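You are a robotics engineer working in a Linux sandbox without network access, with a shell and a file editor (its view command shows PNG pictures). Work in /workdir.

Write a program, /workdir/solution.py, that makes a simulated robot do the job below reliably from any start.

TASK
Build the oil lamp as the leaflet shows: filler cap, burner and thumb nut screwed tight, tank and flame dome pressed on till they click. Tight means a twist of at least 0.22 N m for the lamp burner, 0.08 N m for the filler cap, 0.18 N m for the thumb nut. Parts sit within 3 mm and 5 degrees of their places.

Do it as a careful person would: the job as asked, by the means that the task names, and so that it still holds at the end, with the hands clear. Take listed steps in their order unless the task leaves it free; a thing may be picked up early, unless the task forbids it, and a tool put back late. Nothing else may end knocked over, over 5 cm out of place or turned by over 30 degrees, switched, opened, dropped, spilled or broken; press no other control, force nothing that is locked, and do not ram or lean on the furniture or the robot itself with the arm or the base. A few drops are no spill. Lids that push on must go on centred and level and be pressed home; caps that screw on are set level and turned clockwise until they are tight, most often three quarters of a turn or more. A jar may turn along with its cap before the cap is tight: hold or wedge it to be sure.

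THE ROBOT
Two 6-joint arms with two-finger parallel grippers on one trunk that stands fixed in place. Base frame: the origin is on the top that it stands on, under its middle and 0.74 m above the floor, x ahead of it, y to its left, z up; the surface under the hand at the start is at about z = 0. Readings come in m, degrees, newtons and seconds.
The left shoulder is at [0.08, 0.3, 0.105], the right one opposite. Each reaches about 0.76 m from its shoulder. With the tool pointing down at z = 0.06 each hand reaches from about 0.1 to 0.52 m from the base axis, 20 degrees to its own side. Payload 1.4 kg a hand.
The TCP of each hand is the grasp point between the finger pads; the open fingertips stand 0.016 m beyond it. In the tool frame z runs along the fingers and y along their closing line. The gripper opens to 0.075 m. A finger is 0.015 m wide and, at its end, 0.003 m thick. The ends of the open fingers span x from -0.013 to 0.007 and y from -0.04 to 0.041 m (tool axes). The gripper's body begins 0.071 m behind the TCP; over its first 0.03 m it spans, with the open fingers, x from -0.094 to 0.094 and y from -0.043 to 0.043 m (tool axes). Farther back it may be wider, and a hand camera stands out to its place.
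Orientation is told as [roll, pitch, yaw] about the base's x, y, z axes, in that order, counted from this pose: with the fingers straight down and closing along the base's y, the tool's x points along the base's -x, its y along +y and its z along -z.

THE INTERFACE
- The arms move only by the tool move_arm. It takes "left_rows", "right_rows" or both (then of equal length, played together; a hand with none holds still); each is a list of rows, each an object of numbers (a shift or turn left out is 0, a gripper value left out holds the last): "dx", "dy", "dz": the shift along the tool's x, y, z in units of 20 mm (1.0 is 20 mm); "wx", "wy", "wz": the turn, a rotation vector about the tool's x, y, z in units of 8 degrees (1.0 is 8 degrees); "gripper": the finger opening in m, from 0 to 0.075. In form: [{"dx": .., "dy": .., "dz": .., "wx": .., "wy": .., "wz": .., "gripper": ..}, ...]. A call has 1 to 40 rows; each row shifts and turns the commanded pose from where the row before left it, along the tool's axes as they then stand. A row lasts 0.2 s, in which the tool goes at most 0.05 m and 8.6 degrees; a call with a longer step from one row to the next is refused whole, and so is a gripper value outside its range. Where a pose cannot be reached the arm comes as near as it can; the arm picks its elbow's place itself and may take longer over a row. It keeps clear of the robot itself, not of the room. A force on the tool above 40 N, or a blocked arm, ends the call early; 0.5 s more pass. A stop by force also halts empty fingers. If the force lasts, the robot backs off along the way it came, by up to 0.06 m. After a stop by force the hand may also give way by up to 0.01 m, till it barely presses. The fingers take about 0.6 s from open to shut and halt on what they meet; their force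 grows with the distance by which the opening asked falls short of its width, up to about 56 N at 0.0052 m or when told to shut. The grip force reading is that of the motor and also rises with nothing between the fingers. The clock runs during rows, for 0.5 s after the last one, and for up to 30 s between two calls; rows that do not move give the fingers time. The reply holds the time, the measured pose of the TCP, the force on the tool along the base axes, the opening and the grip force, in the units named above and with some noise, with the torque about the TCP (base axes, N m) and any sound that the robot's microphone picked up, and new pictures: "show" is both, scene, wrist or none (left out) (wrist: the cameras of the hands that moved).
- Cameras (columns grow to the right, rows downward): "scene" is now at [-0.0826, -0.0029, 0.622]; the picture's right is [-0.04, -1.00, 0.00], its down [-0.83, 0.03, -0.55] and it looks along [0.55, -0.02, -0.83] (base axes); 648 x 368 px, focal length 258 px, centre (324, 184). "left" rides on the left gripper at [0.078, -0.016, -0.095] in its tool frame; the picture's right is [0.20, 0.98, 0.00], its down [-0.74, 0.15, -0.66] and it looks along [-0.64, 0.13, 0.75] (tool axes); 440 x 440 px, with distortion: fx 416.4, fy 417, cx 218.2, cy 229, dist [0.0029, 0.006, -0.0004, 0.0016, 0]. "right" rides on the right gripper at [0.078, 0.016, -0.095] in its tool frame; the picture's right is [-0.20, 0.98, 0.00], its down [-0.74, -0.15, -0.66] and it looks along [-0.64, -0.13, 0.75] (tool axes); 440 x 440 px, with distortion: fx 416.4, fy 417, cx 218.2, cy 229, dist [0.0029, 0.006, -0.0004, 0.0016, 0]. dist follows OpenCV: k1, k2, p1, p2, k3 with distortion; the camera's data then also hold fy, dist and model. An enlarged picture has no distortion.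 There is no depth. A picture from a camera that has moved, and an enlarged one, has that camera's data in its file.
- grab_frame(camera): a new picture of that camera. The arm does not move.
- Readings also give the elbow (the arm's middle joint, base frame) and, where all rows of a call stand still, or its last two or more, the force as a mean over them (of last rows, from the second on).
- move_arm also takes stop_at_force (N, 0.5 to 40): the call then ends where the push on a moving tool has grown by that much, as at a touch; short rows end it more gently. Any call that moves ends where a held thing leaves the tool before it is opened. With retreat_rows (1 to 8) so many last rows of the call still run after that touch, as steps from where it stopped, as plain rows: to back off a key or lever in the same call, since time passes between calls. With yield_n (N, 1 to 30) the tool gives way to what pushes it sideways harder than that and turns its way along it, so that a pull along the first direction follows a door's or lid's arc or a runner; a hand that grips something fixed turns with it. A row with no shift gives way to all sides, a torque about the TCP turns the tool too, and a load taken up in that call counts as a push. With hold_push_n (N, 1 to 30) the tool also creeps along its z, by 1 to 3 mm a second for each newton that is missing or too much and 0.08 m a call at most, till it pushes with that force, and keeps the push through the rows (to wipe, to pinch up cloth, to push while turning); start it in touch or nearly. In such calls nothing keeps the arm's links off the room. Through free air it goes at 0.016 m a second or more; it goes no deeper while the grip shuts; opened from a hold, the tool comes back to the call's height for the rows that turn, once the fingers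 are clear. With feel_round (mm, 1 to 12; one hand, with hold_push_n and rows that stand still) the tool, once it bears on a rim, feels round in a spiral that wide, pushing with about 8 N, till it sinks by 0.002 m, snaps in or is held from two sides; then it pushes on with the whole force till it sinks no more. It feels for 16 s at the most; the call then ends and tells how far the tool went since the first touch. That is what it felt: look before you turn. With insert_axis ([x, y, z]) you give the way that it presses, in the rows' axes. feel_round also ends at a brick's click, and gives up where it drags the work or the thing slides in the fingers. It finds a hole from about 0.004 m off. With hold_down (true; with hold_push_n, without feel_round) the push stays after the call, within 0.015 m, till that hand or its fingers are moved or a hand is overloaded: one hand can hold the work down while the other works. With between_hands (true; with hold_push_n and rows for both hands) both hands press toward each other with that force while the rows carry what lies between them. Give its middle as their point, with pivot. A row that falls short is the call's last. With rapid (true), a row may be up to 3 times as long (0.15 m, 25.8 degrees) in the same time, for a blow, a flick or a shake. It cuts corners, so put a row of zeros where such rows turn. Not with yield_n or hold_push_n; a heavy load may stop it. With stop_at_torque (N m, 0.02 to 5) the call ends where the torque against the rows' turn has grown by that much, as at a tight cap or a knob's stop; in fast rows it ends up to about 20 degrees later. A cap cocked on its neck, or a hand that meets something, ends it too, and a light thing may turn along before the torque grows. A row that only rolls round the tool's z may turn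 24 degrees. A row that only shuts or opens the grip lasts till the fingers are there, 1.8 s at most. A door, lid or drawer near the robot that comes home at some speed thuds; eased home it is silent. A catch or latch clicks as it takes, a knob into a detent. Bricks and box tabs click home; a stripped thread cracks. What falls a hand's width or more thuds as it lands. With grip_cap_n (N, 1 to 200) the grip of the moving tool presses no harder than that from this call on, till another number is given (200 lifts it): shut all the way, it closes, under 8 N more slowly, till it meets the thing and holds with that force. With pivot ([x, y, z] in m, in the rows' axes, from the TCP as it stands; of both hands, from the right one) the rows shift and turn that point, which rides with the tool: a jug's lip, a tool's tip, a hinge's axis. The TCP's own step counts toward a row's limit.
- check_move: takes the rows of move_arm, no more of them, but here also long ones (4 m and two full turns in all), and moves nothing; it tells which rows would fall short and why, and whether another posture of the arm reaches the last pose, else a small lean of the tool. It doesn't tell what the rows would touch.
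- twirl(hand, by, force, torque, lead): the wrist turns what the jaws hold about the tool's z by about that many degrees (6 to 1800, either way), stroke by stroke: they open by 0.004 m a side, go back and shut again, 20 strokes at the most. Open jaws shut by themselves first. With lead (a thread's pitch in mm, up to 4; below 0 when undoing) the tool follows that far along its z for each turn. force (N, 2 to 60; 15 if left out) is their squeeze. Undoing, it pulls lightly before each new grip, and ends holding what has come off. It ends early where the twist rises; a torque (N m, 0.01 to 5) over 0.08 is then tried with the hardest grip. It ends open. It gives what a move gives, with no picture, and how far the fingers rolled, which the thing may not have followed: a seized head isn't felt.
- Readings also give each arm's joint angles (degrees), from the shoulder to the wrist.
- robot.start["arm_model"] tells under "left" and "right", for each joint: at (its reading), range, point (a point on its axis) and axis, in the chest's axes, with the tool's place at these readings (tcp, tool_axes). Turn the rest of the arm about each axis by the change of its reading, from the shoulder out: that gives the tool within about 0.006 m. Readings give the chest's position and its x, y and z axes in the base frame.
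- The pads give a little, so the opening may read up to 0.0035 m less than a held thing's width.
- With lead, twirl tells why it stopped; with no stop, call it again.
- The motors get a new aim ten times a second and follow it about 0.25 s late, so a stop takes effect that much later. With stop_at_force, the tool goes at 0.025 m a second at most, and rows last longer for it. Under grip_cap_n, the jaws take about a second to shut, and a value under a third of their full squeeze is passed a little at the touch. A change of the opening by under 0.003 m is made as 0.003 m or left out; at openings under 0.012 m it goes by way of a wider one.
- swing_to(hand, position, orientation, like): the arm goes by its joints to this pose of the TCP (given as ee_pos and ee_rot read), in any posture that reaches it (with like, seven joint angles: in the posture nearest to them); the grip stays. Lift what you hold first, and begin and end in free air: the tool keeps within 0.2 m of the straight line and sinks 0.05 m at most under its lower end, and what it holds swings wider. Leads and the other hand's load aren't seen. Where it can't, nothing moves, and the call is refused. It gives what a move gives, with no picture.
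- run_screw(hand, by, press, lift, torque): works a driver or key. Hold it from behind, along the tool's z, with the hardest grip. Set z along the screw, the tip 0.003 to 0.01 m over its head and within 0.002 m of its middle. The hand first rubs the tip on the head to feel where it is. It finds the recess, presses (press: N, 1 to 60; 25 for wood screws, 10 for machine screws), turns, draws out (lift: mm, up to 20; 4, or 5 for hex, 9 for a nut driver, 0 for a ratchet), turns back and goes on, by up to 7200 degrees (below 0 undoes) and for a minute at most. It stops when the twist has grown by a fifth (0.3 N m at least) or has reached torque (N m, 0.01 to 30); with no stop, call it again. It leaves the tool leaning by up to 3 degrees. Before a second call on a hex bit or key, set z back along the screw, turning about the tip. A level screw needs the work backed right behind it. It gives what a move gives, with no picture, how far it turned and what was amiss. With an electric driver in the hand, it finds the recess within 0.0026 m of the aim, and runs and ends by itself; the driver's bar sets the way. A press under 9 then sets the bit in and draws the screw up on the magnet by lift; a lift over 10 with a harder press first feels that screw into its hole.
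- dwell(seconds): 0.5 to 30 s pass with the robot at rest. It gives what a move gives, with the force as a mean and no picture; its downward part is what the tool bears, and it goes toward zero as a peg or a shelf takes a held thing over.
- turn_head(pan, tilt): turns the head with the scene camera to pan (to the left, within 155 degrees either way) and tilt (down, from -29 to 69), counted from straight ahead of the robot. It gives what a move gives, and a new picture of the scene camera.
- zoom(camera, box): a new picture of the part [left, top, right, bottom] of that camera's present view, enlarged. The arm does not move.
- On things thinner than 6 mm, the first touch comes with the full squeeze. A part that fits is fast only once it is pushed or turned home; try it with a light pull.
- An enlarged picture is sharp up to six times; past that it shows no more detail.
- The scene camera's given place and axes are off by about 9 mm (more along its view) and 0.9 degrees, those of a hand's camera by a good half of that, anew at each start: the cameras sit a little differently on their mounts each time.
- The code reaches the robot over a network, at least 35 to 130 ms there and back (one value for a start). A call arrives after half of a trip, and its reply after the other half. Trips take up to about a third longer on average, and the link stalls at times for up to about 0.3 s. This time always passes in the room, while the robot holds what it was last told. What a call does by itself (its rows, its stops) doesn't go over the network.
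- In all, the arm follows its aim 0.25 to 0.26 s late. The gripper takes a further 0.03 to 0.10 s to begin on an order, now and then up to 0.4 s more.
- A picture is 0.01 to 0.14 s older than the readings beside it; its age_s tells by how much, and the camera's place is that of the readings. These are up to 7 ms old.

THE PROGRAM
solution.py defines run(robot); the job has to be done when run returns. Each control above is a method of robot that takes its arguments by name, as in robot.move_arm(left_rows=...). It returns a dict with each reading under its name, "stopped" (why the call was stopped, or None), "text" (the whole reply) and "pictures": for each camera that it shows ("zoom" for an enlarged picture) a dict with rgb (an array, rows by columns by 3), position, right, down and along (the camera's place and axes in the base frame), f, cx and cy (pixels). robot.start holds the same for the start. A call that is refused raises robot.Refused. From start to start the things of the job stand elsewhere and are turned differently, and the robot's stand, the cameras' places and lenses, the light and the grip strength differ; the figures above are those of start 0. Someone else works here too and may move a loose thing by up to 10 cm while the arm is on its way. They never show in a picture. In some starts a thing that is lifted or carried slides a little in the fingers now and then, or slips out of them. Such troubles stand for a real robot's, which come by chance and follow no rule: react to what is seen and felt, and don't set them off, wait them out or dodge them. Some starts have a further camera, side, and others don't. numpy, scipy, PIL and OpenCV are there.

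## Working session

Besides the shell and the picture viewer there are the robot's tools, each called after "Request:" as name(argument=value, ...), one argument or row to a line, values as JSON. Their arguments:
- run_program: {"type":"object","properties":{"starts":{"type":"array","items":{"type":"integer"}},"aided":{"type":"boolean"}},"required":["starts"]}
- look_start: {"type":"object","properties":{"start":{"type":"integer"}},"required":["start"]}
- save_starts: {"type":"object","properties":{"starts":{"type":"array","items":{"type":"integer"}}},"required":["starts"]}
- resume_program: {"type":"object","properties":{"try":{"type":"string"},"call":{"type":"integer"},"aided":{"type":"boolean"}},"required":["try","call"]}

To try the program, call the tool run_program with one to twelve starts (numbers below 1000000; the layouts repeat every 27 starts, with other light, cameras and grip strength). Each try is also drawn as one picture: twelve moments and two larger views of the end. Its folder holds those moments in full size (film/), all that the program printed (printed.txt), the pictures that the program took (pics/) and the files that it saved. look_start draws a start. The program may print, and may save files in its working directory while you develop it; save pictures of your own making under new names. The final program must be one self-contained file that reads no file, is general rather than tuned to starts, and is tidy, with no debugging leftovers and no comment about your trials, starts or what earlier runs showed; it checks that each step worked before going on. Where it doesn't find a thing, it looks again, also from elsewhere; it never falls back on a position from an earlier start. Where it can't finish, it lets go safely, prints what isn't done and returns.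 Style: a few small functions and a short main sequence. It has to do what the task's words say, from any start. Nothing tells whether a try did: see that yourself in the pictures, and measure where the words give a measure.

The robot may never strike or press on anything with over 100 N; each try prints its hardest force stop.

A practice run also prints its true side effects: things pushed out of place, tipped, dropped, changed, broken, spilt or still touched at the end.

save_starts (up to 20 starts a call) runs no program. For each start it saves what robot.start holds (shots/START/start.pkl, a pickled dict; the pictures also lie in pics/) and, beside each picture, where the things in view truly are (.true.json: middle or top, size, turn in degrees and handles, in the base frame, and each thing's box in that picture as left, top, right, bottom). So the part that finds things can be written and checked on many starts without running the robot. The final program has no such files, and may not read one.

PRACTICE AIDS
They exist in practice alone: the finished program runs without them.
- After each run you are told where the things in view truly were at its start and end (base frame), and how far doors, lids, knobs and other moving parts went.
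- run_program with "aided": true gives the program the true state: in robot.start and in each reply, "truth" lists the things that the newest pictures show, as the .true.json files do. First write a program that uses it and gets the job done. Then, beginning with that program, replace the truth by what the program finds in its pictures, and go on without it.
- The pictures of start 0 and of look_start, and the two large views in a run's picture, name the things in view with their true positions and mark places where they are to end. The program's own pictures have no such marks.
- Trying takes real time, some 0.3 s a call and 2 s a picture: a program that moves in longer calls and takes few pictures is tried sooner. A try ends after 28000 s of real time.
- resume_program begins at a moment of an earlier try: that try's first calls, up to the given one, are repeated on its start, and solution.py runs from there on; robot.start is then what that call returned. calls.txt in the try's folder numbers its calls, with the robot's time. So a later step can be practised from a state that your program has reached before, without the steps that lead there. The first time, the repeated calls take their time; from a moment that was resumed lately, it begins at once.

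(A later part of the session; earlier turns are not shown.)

```bash
cd /workdir && wc -l src/*.py && cat src/b_things.py
```

```text
   280 src/a_geometry.py
   179 src/b_things.py
   430 src/c_vision.py
   278 src/d_arm.py
   344 src/e_shop.py
   457 src/f_job.py
   411 src/g_mount.py
  2379 total
from a_geometry import *


# ---------------------------------------------------------------- the things

Step = collections.namedtuple("Step", "host seat clear entry catch play focus view twist")
STEPS = {  # the seat on the host; heights over it where the part is clear, enters and is caught; side play;
    # the height and the radius to be watched (all in mm); the twist that makes it tight (N m)
    "tank": Step("stand", (0, -32, 10), 30, 14, 9, 1.0, 14, 130, 0),
    "cap": Step("tank", (46, 0, 50), 25, 10, 6.5, 0.8, 10, 45, 0.08),
    "washer": Step("tank", (-16, 0, 50), 30, 16, 2.5, 1.0, 16, 55, 0),
    "burner": Step("tank", (-16, 0, 53.5), 28, 12.5, 8, 0.8, 12, 55, 0.22),
    "wick": Step("burner", (0, 0, -49.7), 106, 94, 2.5, 1.0, 94, 45, 0),
    "collar": Step("burner", (0, 0, 18), 46, 6, 2, 0.45, 6, 60, 0),
    "dome": Step("burner", (0, 0, 24), 40, 10, 7, 0.6, 10, 50, 0),
    "reflector": Step("stand", (-16, 61, 151), 72, 60, 2.5, 0.6, 60, 90, 0),
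    "nut": Step("stand", (-16, 61, 199), 26, 12, 9, 0.6, 0, 55, 0.18),
    "chimney": Step("collar", (0, 0, 4), 52, 16, 3, 1.0, 45, 95, 0),
}
TABLE_TINT = np.array([0.12, -0.13, 4.95])
COLOURS = {  # ranges of log red/green, log green/blue and log brightness, relative to the table's
    "black": ((-0.15, -0.06), (0.1, 0.22), (-1.5, -0.55)),
    "green": ((-1.0, -0.5), (0.25, 0.6), (-1.0, 0.0)),
    "red": ((0.6, 1.3), (0.05, 0.32), (-1.0, -0.1)),
    "brass": ((0.08, 0.35), (0.7, 1.7), (-1.3, 0.1)),
    "copper": ((0.33, 0.65), (0.28, 0.65), (-1.2, -0.1)),
    "cork": ((0.09, 0.18), (0.45, 0.6), (-0.6, 0.1)),
    "wood": ((-0.04, 0.04), (0.34, 0.46), (-0.6, 0.15)),
    "white": ((-0.12, -0.04), (0.16, 0.28), (-0.1, 0.6)),
    "glass": ((-0.13, -0.055), (0.025, 0.1), (-0.45, -0.05)),
    "table": ((-0.02, 0.02), (-0.03, 0.04), (-0.7, 0.3)),
}


class Thing:
    """A part, a fixture, a hand or a camera, posed in its parent's frame."""

    def __init__(self, name, mesh=None, colour=None, blocks=()):
        self.name, self.mesh, self.colour, self.blocks = name, mesh, colour, list(blocks)
        self.parent = self.local = self.slot = self.q = self.table = self.lens = None
        self.mounted = self.handled = False

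    def known(self):
        return self.q is not None or (self.local is not None and (self.parent is None or self.parent.known()))

    def in_lamp(self):
        return self.name == "stand" or (self.parent is not None and self.parent.in_lamp())


def block(xs, ys, zs, T=np.eye(4), rounded=False):
    """A box (mm) that the arms keep clear of."""
    low, high = np.array([xs, ys, zs], float).T * MM
    return T @ shift(*(low + high) / 2), (high - low) / 2, rounded


def drum(radius, zs, x=0, y=0, T=np.eye(4)):
    """An upright cylinder (mm) that the arms keep clear of."""
    return block((x - radius, x + radius), (y - radius, y + radius), zs, T, True)


def make_stand():
    def clip(T, half, out):
        return placed(T, loft([(z, -half, half, out + lead, out + 3) for z, lead in ((5, 0), (18, 0), (23.5, 2.9))]))

    bay = shift(0, -32)
    clips = [clip(bay @ turn(2, a) @ shift(x), 12, 29.8) for a in (0, 180) for x in (-42, 42)]
    clips += [clip(bay @ turn(2, a), 16.8, 66.1) for a in (90, 270)]
    post = lathe([(0, 5), (7, 5), (7, 151), (4, 151), (4, 197.4), (2.9, 199.2), (0, 199.2)], (-16, 61, 0), 4)
    stud = lathe([(0, 190), (2.95, 190), (2.95, 210), (2, 211), (0, 211)], (-16, 61, 0), 16)
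    return Thing("stand", Mesh(box((-81, 81), (-79, 79), (0, 10), 1.5), post, stud, *clips), "black",
                 [block((-81, 81), (-79, 79), (0, 10)), block((-69, 69), (-62, -2), (10, 23.5)),
                  block((-23, -9), (54, 68), (10, 151)), block((-20, -12), (57, 65), (151, 211))])


def make_tank():
    neck = lathe([(7.7, 40), (16.9, 40), (16.9, 64.2), (15.1, 66), (7.7, 66)], (-16, 0, 0))
    filler = lathe([(5.4, 40), (7.7, 40), (7.7, 59), (6.6, 60), (5.4, 60)], (46, 0, 0), 24)
    return Thing("tank", Mesh(box((-65, 65), (-29, 29), (0, 49.9), 3.5), neck, filler), "green",
                 [block((-65, 65), (-29, 29), (0, 50)), drum(17, (50, 66), -16), drum(8, (50, 60), 46)])


DISH = turn(0, 90) @ shift(0, -0.0069)
SLEEVE = [lathe([(4.25, 0), (7.75, 0), (7.75, 48.1), (4.25, 48.1)], sides=4), box((-6, 6), (-29.6, -7), (0.1, 3.4))]


def make_reflector():
    facing = turn(0, 90)
    dish = lathe([(0, 29.3), (25, 31.1), (50, 36.5), (50, 37.6), (25, 32.2), (0, 30.4)], (0, -6.9, 0), 24)
    return Thing("reflector", Mesh(*SLEEVE, placed(facing, dish)), "mirror",
                 [block((-8, 8), (-8, 8), (0, 48)), drum(50, (35, 38), T=DISH), drum(35, (29, 35), T=DISH)])


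def make_rack():
    socket = lathe([(5.5, 5), (13, 5), (13, 38.5), (5.5, 38.5)], sides=20)
    peg = lathe([(0, 5), (7, 5), (7, 69), (3.9, 69), (3.9, 98), (0, 98)], (-80, 25, 0), 4)
    rails = [((x - 2, x + 2), (-17, 17), (5, 18)) for x in (50, 90)]
    board = ((-124, 114), (-43, 43), (0, 8))
    return Thing("rack", Mesh(box(*board, 1.5), socket, peg, *(box(*rail) for rail in rails)), "wood",
                 [block(*board), drum(13, (8, 38.5)), block((-87, -73), (18, 32), (8, 98)), *(block(*r) for r in rails)])


def make_leaflet():
    sheet = hull([(x, y + dy, z) for x in (-210, 210) for y, z in ((-95, 1.5), (55.5, 262)) for dy in (0, 1)])
    leaning = shift(0, -0.096) @ turn(0, -30)
    return Thing("leaflet", Mesh(sheet, box((-210, 210), (-94, 95), (0, 1))), "white",
                 [block((-210, 210), (0, 80), (0, 305), leaning), block((-210, 210), (-10, 100), (0, 150))])


def make_trunk():
    drums = [(55, (0, 15), 0, 0), (42, (0, 700), -12, 0), (60, (0, 150), 60, 300), (60, (0, 150), 60, -300)]
    solids = [lathe([(0, 0), (r, 0), (r, min(top, 300)), (0, min(top, 300))], (x, y, 0), 12) for r, (_, top), x, y in drums]
    return Thing("trunk", Mesh(*solids), "black", [drum(r + 5, *rest) for r, *rest in drums])


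def make_plates():
    plates = [((22, 98), (y - 100, y + 100), (0, 6)) for y in (-300, 300)]
    return Thing("base plates", Mesh(*(box(*plate) for plate in plates)), "black", [block(*plate) for plate in plates])


def make_round(name, colour, profile, *drums, sides=36):
    return Thing(name, Mesh(lathe(profile, sides=sides)), colour, [drum(r, (z0, z1)) for r, z0, z1 in drums])


def make_things():
    return [
        make_stand(), make_tank(), make_rack(), make_leaflet(),
        make_round("cap", "red", [(0, 11), (8, 11), (8, 0), (12.4, 0), (12.4, 10.9), (12.2, 10.9), (12.2, 13.1),
                                  (12, 13.8), (11.5, 14.3), (10.8, 14.5), (0, 14.5)], (12.5, 0, 15)),
        make_round("washer", "cork", [(17.75, 0), (25, 0), (25, 3.5), (17.75, 3.5)], (25, 0, 3.5)),
        make_round("burner", "brass", [(0, 0), (22, 0), (22, 18), (16, 18), (16, 24), (13, 24), (13, 33), (12, 34),
                                       (8, 34), (8, 44), (6.75, 44), (5.5, 38), (5.5, 20), (0, 20)],
                   (22, 0, 18), (16, 18, 24), (13, 24, 34), (8, 34, 44)),
        make_round("wick", "white", [(0, 0), (3, 0), (4.55, 3), (4.55, 101), (3, 104), (0, 104)], (4.5, 0, 104), sides=16),
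        make_round("collar", "brass", [(16.6, 0), (29, 0), (29, 19.1), (28.1, 19.6), (26.2, 16), (26.2, 4), (16.6, 4)],
                   (29, 0, 20)),
        make_round("dome", "copper", [(7, 0), (18, 0), (18, 25), (15.2, 34), (9.05, 39.2), (7, 38.15)], (18, 0, 39)),
        make_round("nut", "brass", [(3.3, 0), (7.5, 0), (7.5, 4.2), (12.8, 4.2), (12.8, 14), (3.3, 14)], (13, 0, 14)),
        make_round("chimney", "glass", [(0, 0), (25.4, 0), (25.4, 25.5), (33.2, 43.5), (36, 60.5), (32.6, 78.3),
                                        (22.5, 104.8), (19.9, 119.5), (19.9, 160), (0, 160)],
                   (26, 0, 28), (36, 28, 85), (30, 85, 100), (23, 100, 115), (20, 115, 160)),
        make_reflector(),
    ]


FINGER = [(-62, -70, 5.9, 1.8, 24.9), (-54.3, -66.6, 6.4, 3.3, 24.9), (-42, -55.7, 6.4, 2.55, 19.8),
          (-12.2, -29.2, 6.4, 0.75, 7.4), (6.1, -13.1, 6.2, 0, 4.2), (16, -4.9, 5.5, 0.2, 2.9)]


def finger_mesh(gap):
    """Both fingers; only their outer part has edges true enough to be fitted."""
    half = gap / MM / 2
    mesh = Mesh(loft([(z, x0, x1, half + y0, half + y1) for z, x0, x1, y0, y1 in FINGER]),
                loft([(z, x0, x1, -half - y1, -half - y0) for z, x0, x1, y0, y1 in FINGER]))
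    mesh.real = mesh.points[mesh.edges, 2].min(1) > -0.045
    return mesh


FINGER_BALLS = np.array([(x, y, z, r) for z, y, r, xs in (
    (13, 1.5, 3, (3, -3)), (5, 2, 3.5, (3, -4, -10)), (-3, 2.5, 4, (2, -8, -17)), (-12, 4, 5, (1, -11, -24)),
    (-25, 7, 8, (-1, -17, -33)), (-41, 11, 10, (-4, -25, -46)), (-59, 14, 12, (-6, -32, -58, -84))) for x in xs]) * MM
BODY_BALLS = np.array([(x, y, -92, 23) for x in (-72, -44, -16) for y in (-24, 24)]
                      + [(-44, 0, z, 38) for z in (-125, -160)]) * MM
STALK_BALLS = np.array([(82, 16, -102, 23), (55, 11, -112, 12), (30, 7, -120, 12), (5, 3, -128, 12)]) * MM
LINK_BALLS = [(1, 2, 0.5, 45), (1, 2, 0.75, 45), (2, 3, 0, 60), (2, 3, 0.25, 55), (2, 3, 0.5, 50), (2, 3, 0.75, 50),
              (3, 4, 0, 55), (3, 4, 1, 45)]


def hand_balls(hand, gap):
    """Balls (x, y, z, radius) that cover the gripper and its camera, in the tool's frame."""
    finger = FINGER_BALLS + (0, gap / 2, 0, 0)
    return np.vstack([finger, finger * (1, -1, 1, 1), BODY_BALLS, STALK_BALLS * (1, SIDE[hand], 1, 1)])


def arm_balls(hand, q, balls):
    """Those balls, and others along the arm's links and round its wrist motor, in the base frame."""
    T, joints, axes = chain(hand, q)
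    links = [(*joints[a] + share * (joints[b] - joints[a]), r * MM) for a, b, share, r in LINK_BALLS]
    motor = [(*joints[i] - 0.06 * SIDE[hand] * axes[4], 0.04) for i in (3, 4)]
    return np.vstack([np.c_[carry(T, balls[:, :3]), balls[:, 3]], motor, links])
```

```bash
cd /workdir && cat src/g_mount.py
```

```text
from f_job import *


# ---------------------------------------------------------------- mounting

PITCH = 1.5
GENTLE = 8
SLENDER = ("wick", "reflector")


def focus_of(shop, part):
    """Where the cameras look while the part goes to its seat."""
    return carry(shop.seat_of(part), STEPS[part.name].focus * MM * UP)


def off_seat(shop, part):
    """How far the part is beside and above its seat (mm), and how far it is turned out of it."""
    T = inverse(shop.seat_of(part)) @ shop.world.pose(part)
    at_mouth = carry(T, max(STEPS[part.name].entry * MM - T[2, 3], 0) * UP)
    return length(at_mouth[:2]) / MM, T[2, 3] / MM, max(lean(T), abs(heading(T[:, 0])) * (part.name in ANGULAR))


def in_place(shop, part):
    beside, above, askew = off_seat(shop, part)
    return beside < 3.5 and abs(above) < 2.5 and askew < (4.5 if part.mesh.radius > 0.03 else 7)


def entered(shop, part):
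    """Whether the part is already on its way into its seat."""
    if not (part.known() and shop.host_of(part) in shop.lamp()):
        return False
    beside, above, askew = off_seat(shop, part)
    return beside < 5 and askew < 10 and -8 < above < STEPS[part.name].entry - 3


def sight_seated(shop, part, cameras, height=0.5):
    """Measures a part that should be so many mm above its seat; tells whether it showed."""
    step, host = STEPS[part.name], shop.host_of(part)
    shop.world.put(part, shift(*np.add(step.seat, height * UP) * MM), doubt(1.2, 1.2 * (part.name in ANGULAR), 0.5, 2), host)
    return any([part in shop.look(camera, focus_of(shop, part), step.view * MM + 0.01, [*supports(shop, part), part])
                for camera in cameras])


def supports(shop, part):
    """What tells the place of the part's seat, the plainest first."""
    host, names = shop.host_of(part), ("tank", "reflector")[:1 + (part.name == "nut")]
    return [*(thing for thing in map(shop.things.get, names) if thing.mounted and thing is not host), host]


def plan_mount(shop, part, but=()):
    """The best arm and grasp for taking the part and mounting it, if there is one."""
    rooms, merits, options = {arm: lamp_room(shop, arm, part, but) for arm in shop.arms}, {}, [(-np.inf, None, None)]
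    for merit, arm, choice, held in takings(shop, part, but):
        if fit_to_mount(part, choice, held):
            key = arm, id(choice.frame if part.name in ANGULAR else choice.grip), choice.tilt, choice.askew
            if key not in merits:
                merits[key] = mountings(shop, rooms[arm], part, held)[0]
            options.append((merit + merits[key], arm, choice))
    return max(options, key=lambda option: option[0])[1:]


def make_room(shop, part):
    """Moves a loose thing that is in the way of taking or mounting the part, or else the part itself."""
    here, seat, free = shop.world.pose(part)[:3, 3], shop.seat_of(part)[:3, 3], bool(takings(shop, part))
    avoid = np.vstack([point * (1, 1, 0) + 0.09 * corners((-1, 0, 1), (-1, 0, 1), [0]) for point in (here, seat)])
    crowd = loose_near(shop, seat if free else here, part)[:3]
    for but in [[thing] for thing in crowd] + [crowd] * (len(crowd) > 1):
        if (plan_mount(shop, part, but)[0] if free else takings(shop, part, but)) and takings(shop, but[0]):
            return set_aside(shop, but[0], avoid)
    set_aside(shop, part)


class Mounting:
    """Brings the part in an arm's grip into its seat, watched by both hands."""

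    def __init__(self, shop, arm):
        self.shop, self.world, self.arm, self.part = shop, shop.world, arm, arm.load
        self.step, self.host, self.watchers = STEPS[arm.load.name], shop.host_of(arm.load), [arm.camera]
        self.merit, self.planned = mountings(shop, lamp_room(shop, arm, self.part), self.part, self.held())

    def held(self):
        return self.world.seen_from(self.arm.hand, self.part)

    def goal(self, height):
        """The tool's pose that has the part so many mm above its seat."""
        seat = self.shop.seat_of(self.part)
        seat = seat if self.part.name in ANGULAR else spun_like(seat, self.planned @ self.held())
        return seat @ shift(z=height * MM) @ inverse(self.held())

    def height(self):
        """How much farther the part can go down while it is held (mm)."""
        return off_seat(self.shop, self.part)[1] - drop_of(self.held())

    def measure(self):
        """Fits the part and its host from each watching camera; gives what each of them saw."""
        self.world.loosen(self.host, doubt(0.05, 0.1, 0.2, 0.1))
        things, focus = [*supports(self.shop, self.part), self.part], focus_of(self.shop, self.part)
        views = [self.shop.look(camera, focus, self.step.view * MM, things) for camera in self.watchers]
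        check_grip(self.arm)
        return views

    def watch(self):
        """Measures, and tells how many cameras saw both the part and its host."""
        views = self.measure()
        if not any(thing.in_lamp() for seen in views for thing in seen):
            raise Trouble("the lamp is not where it was")
        if not any(self.part in seen for seen in views):
            raise Trouble(f"the {self.part.name} has shifted in the grip")
        return sum(self.part in seen and self.host in seen for seen in views)

    def call_watcher(self):
        """Brings the other hand's camera to look across the latest line of sight; if it can't come, the head helps."""
        if self.arm.other.gap < 0.9 * OPEN:
            self.arm.other.grip(OPEN)
        arm, room, mouth = self.arm, Room(self.arm.other), carry(self.shop.seat_of(self.part), self.step.entry * MM * UP)
        lower = arm_balls(arm.name, joints_for(arm.name, self.goal(0)), hand_balls(arm.name, OPEN))
        room.others = np.vstack([room.others, lower])
        latest = unit((mouth - self.world.pose(self.watchers[-1])[:3, 3]) * (1, 1, 0))
        hidden = [thing for thing in self.shop.things.values() if thing.mounted or thing is self.part]
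        views = self.shop.viewpoints(room, mouth, (0.2, 0.25, 0.3), hidden,
                                     lambda way: 8 * len(self.watchers) * abs(np.cross(latest, way)[2]) + 4 * way[2])
        if self.shop.turn_to(views, alone=False):
            self.watchers = [arm.camera, arm.other.camera]
        elif self.shop.head not in self.watchers:
            self.watchers.append(self.shop.head)

    def line_up(self, height, play):
        self.arm.glide(self.goal(height), stop_at_force=12)
        for tries in range(6):
            self.watch()
            beside, _, askew = off_seat(self.shop, self.part)
            if beside < play and askew < 2:
                return
            self.arm.settle(self.goal(height), 0.8 * play * MM, self.held()[:3, 3], upward=0.3)
            if tries >= 2 and beside < 2.5 and askew < 4:
                return
        raise Trouble(f"the {self.part.name} does not line up")

    def approach(self):
        """Brings the part over its seat and makes sure that it is seen there from two sides."""
        arm = self.arm
        self.shop.park(arm.other)
        arm.travel(joints_for(arm.name, self.goal(self.step.clear + 10)))
        sight_load(self.shop, arm)
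        self.call_watcher()
        self.watch()
        self.line_up(self.step.clear, 1.5)
        if self.watch() < 2 or self.part.name in SLENDER:
            self.call_watcher()
            self.watch()

    def push(self, depth, force):
        """Goes so many mm straight down, or till the push has grown by the force."""
        self.arm.follow(self.arm.line(shift(z=-depth * MM) @ self.arm.pose(), 0.004), stop_at_force=force)
        self.arm.relax()

    def sink(self):
        """Pushes the part down, feeling round for the way if need be; tells whether it is caught."""
        firm = min(14, 0.7 * self.arm.choice.grip.force)
        for force in (GENTLE, firm, None, firm):
            beside, above, askew = off_seat(self.shop, self.part)
            on_rim = force != GENTLE and above > self.step.entry - 1 and (beside > 1.2 + self.step.play or askew > 4)
            if self.height() < self.step.catch or beside > 4 or askew > 6 or on_rim:
                break
            if force:
                self.push(self.height() + 2, force)
            else:
                self.arm.feel_down(3, 10)
            self.world.loosen(self.shop.things["stand"], doubt(0, 0.3, 0.5, 0))
            if force != GENTLE or self.step.twist or self.height() > self.step.catch:
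                self.measure()
        return self.height() < self.step.catch and off_seat(self.shop, self.part)[0] < 5

    def insert(self):
        """Lowers the part till it is in its seat, or on the thread or the catch."""
        for attempt in range(5):
            if attempt % 2 == 0 and attempt or not entered(self.shop, self.part):
                self.line_up(self.step.entry + 3, self.step.play)
            if self.sink():
                return
            self.call_watcher()
        raise Trouble(f"the {self.part.name} does not go in")

    def press(self):
        """Pushes ever harder till a click is heard."""
        for depth in (10, 15, 22):
            if not self.shop.clicked:
                self.push(depth, 36)
        if not self.shop.clicked:
            raise Trouble(f"the {self.part.name} does not click")

    def finish(self):
        """Lets go and checks the part's place."""
        let_go(self.shop, self.arm, self.host)
        if not (sight_seated(self.shop, self.part, self.watchers) and in_place(self.shop, self.part)):
            raise Trouble(f"the {self.part.name} does not show in its place")
        self.part.mounted = True


class Screwing:
    """Turns a part down its thread, stroke by stroke, about the axis of its seat."""

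    def __init__(self, shop, arm):
        self.shop, self.world, self.arm, self.part = shop, shop.world, arm, arm.load
        self.grasp, self.level = shop.world.seen_from(self.part, arm.hand), max(off_seat(shop, self.part)[1], 0)
        arm.load = None
        shop.world.hand_over(self.part, shop.host_of(self.part), doubt())
        shop.park(arm.other)
        self.room = lamp_room(shop, arm, self.part)

    def tool(self, spin, sunk=0.0):
        return self.shop.seat_of(self.part) @ shift(z=(self.level - sunk) * MM) @ turn(2, spin) @ self.grasp

    def spin(self):
        return heading((inverse(self.shop.seat_of(self.part)) @ self.arm.pose() @ inverse(self.grasp))[:, 0])

    def free(self, way):
        """How far the tool can turn on that way."""
        spin = self.spin()
        return max(itertools.takewhile(lambda a: self.room.ease(self.tool(spin + way * a), scale=1.6) > 3, range(5, 161, 5)), default=0)

    def stroke(self, step, torque):
        """Turns clockwise till the twist rises; gives whether it did, and how far the tool got."""
        spin = self.spin()
        path = [self.tool(spin - a, 0.5 + a * PITCH / 360) for a in np.arange(step, max(self.free(-1), 10) + 0.1, step)]
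        reply = self.arm.follow([joints_for(self.arm.name, T) for T in path], stop_at_torque=torque)
        turned = wrapped(spin - self.spin())
        self.level -= turned * PITCH / 360
        self.arm.relax()
        return "torque" in (reply["stopped"] or ""), turned

    def regrip(self):
        """Opens, turns back, measures the part's height and grips it again."""
        arm, part = self.arm, self.part
        arm.grip(opening(arm.choice.grip, 12))
        self.grasp = grasp_pose(part, np.eye(4), arm.choice)
        spin, back = self.spin(), self.free(1)
        arm.move([joints_for(arm.name, self.tool(spin + a)) for a in np.linspace(0, back, back // 7 + 2)])
        self.world.loosen(self.shop.things["stand"], doubt(0, 0.7, 1, 0))
        if not sight_seated(self.shop, part, [arm.camera], self.level) or not entered(self.shop, part):
            raise Trouble(f"the {part.name} is off its thread")
        self.level = max(off_seat(self.shop, part)[1], 0)
        arm.settle(self.tool(spin + back), MM)
        arm.grip(0, arm.choice.grip.force)
        check_grip(arm)

    def tighten(self):
        """The part is tight when the twist stops two strokes running, with the part down."""
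        twist, stops, left = STEPS[self.part.name].twist, 0, 3200
        while left > 0:
            if self.free(-1) < 30 or (stops and self.level >= 2):
                self.regrip()
            stopped, turned = self.stroke(2.0 if stops else 4.0 if self.level < 2 else 6.0, twist + 0.11)
            stops, left = (stops + 1 if turned < 12 else 1) if stopped else 0, left - max(turned, 60)
            if stops >= 2 and self.level < 2:
                self.arm.load = self.part
                return
        raise Trouble(f"the {self.part.name} does not get tight")


def mount(shop, part):
    """One go at a part: it is mounted, or at least put where that is easier."""
    arm = next((arm for arm in shop.arms if arm.load is part), None)
    if arm is None:
        arm, choice = plan_mount(shop, part)
        if arm is None:
            return make_room(shop, part)
        take(shop, part, arm, choice)
        if not entered(shop, part):
            lift(shop, arm)
    job = Mounting(shop, arm)
    if not entered(shop, part):
        if job.merit < 0 or not fit_to_mount(part, arm.choice, job.held()):
            return unload(shop, arm)
        job.approach()
        shop.clicked = False
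    job.insert()
    if part.name in CLICKING:
        job.press()
    if job.step.twist:
        job.watchers = [arm.camera]
        Screwing(shop, arm).tighten()
    job.finish()


# ---------------------------------------------------------------- the whole job

def place_stand(shop, part):
    """Moves a part that is in the way of the stand or, once none is, the stand."""
    if stand_placed(shop, part):
        return
    path, blockers = plan_slide(shop)
    if blockers:
        return set_aside(shop, blockers[0], np.vstack([carry(T, PLATE) for T in path]))
    shop.allowance = max(misplacement(path[-1][:3, 3]), 0)
    while len(path) > 1:
        path = slide_on(shop, path)


def back_off(shop, arm):
    """Frees a hand after a trouble: with its load straight up, or else open and backward."""
    part = arm.load
    arm.relax()
    inside = part and part.name != "stand" and entered(shop, part)
    if part and part.name != "stand" and grips(arm) and not inside:
        away, arm.mishaps = shift(z=0.06) @ arm.pose(), arm.mishaps + 1
    else:
        if part:
            shop.world.hand_over(part, shop.host_of(part) if inside else None, doubt(5, 5, 3, 3))
        arm.load, away = None, arm.pose() @ shift(z=-0.04)
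        arm.grip(min(arm.gap + 0.015, OPEN))
    if arm.pose()[2, 3] < 0.3:
        arm.follow(arm.within_reach(away), stop_at_force=15)


def recover(shop):
    """Clears the view and finds out afresh where everything is."""
    for arm in shop.arms:
        back_off(shop, arm)
    shop.survey()


def sight(shop, thing):
    """Makes sure of a loose thing's place, looking from elsewhere if need be."""
    if thing.known():
        shop.inspect(thing)
    for arm in shop.arms:
        if not thing.known():
            shop.scan(arm)
    if not thing.known():
        raise Trouble(f"the {thing.name} is not to be seen")


def recheck(shop, part):
    """Looks from the side at a part that was left on the lamp: it is done, on its way, or else loose again."""
    step = STEPS[part.name]
    height, arm = np.clip(off_seat(shop, part)[1], 0.5, step.catch), shop.face(part)
    if not (arm and sight_seated(shop, part, [arm.camera], height) and entered(shop, part)):
        shop.world.hand_over(part, None, doubt(3, 3, 2, 2))
    elif in_place(shop, part) and not step.twist and (shop.clicked or part.name not in CLICKING):
        part.mounted = True


def advance(shop, part):
    """Takes the next step toward having the part mounted."""
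    holder = next((arm for arm in shop.arms if arm.load), None)
    if holder:
        sight_load(shop, holder)
        if holder.load is not part or holder.mishaps > 2 or not stand_placed(shop, part):
            return unload(shop, holder)
    elif part in shop.lamp():
        recheck(shop, part)
        if part.mounted or not part.in_lamp():
            return
    elif not stand_placed(shop, part):
        sight(shop, shop.things["stand"])
        return place_stand(shop, part)
    else:
        sight(shop, part)
    if part.in_lamp() or stand_placed(shop, part):
        mount(shop, part)


def attempt(shop, task, *arguments):
    """Carries out a task, and tells whether it went without trouble."""
    try:
        task(*arguments)
    except Exception as trouble:
        print(trouble)
        shop.troubles += 1
        return False
    return True


def build(shop, part):
    """Keeps at a part till it is mounted; tells whether it is."""
    shop.wanted, shop.troubles, shop.grasps, shop.clicked, smooth = part, 0, [], False, True
    for _ in range(20):
        smooth = (smooth or attempt(shop, recover, shop)) and attempt(shop, advance, shop, part)
        if part.mounted:
            return True
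    return False


def lower_load(shop, arm):
    """Lowers the load where it is till it touches something, and lets go."""
    lowest = carry(shop.world.pose(arm.load), arm.load.mesh.points)[:, 2].min()
    arm.follow(arm.within_reach(shift(z=-lowest - 0.003) @ arm.pose()), stop_at_force=8)
    arm.relax()
    let_go(shop, arm)


def leave(shop):
    """Lays down whatever is held and takes the hands clear."""
    for arm in shop.arms:
        attempt(shop, back_off, shop, arm)
        for release in (unload, unload, lower_load):
            if arm.load:
                attempt(shop, release, shop, arm)
        attempt(shop, shop.park, arm)


def run(robot):
    shop = Shop(robot)
    attempt(shop, shop.get_ready)
    for name in STEPS:
        if not build(shop, shop.things[name]):
            break
    leave(shop)
    undone = [name for name in STEPS if not shop.things[name].mounted]
    print("not done: " + ", ".join(undone) if undone else "the lamp is built")
```

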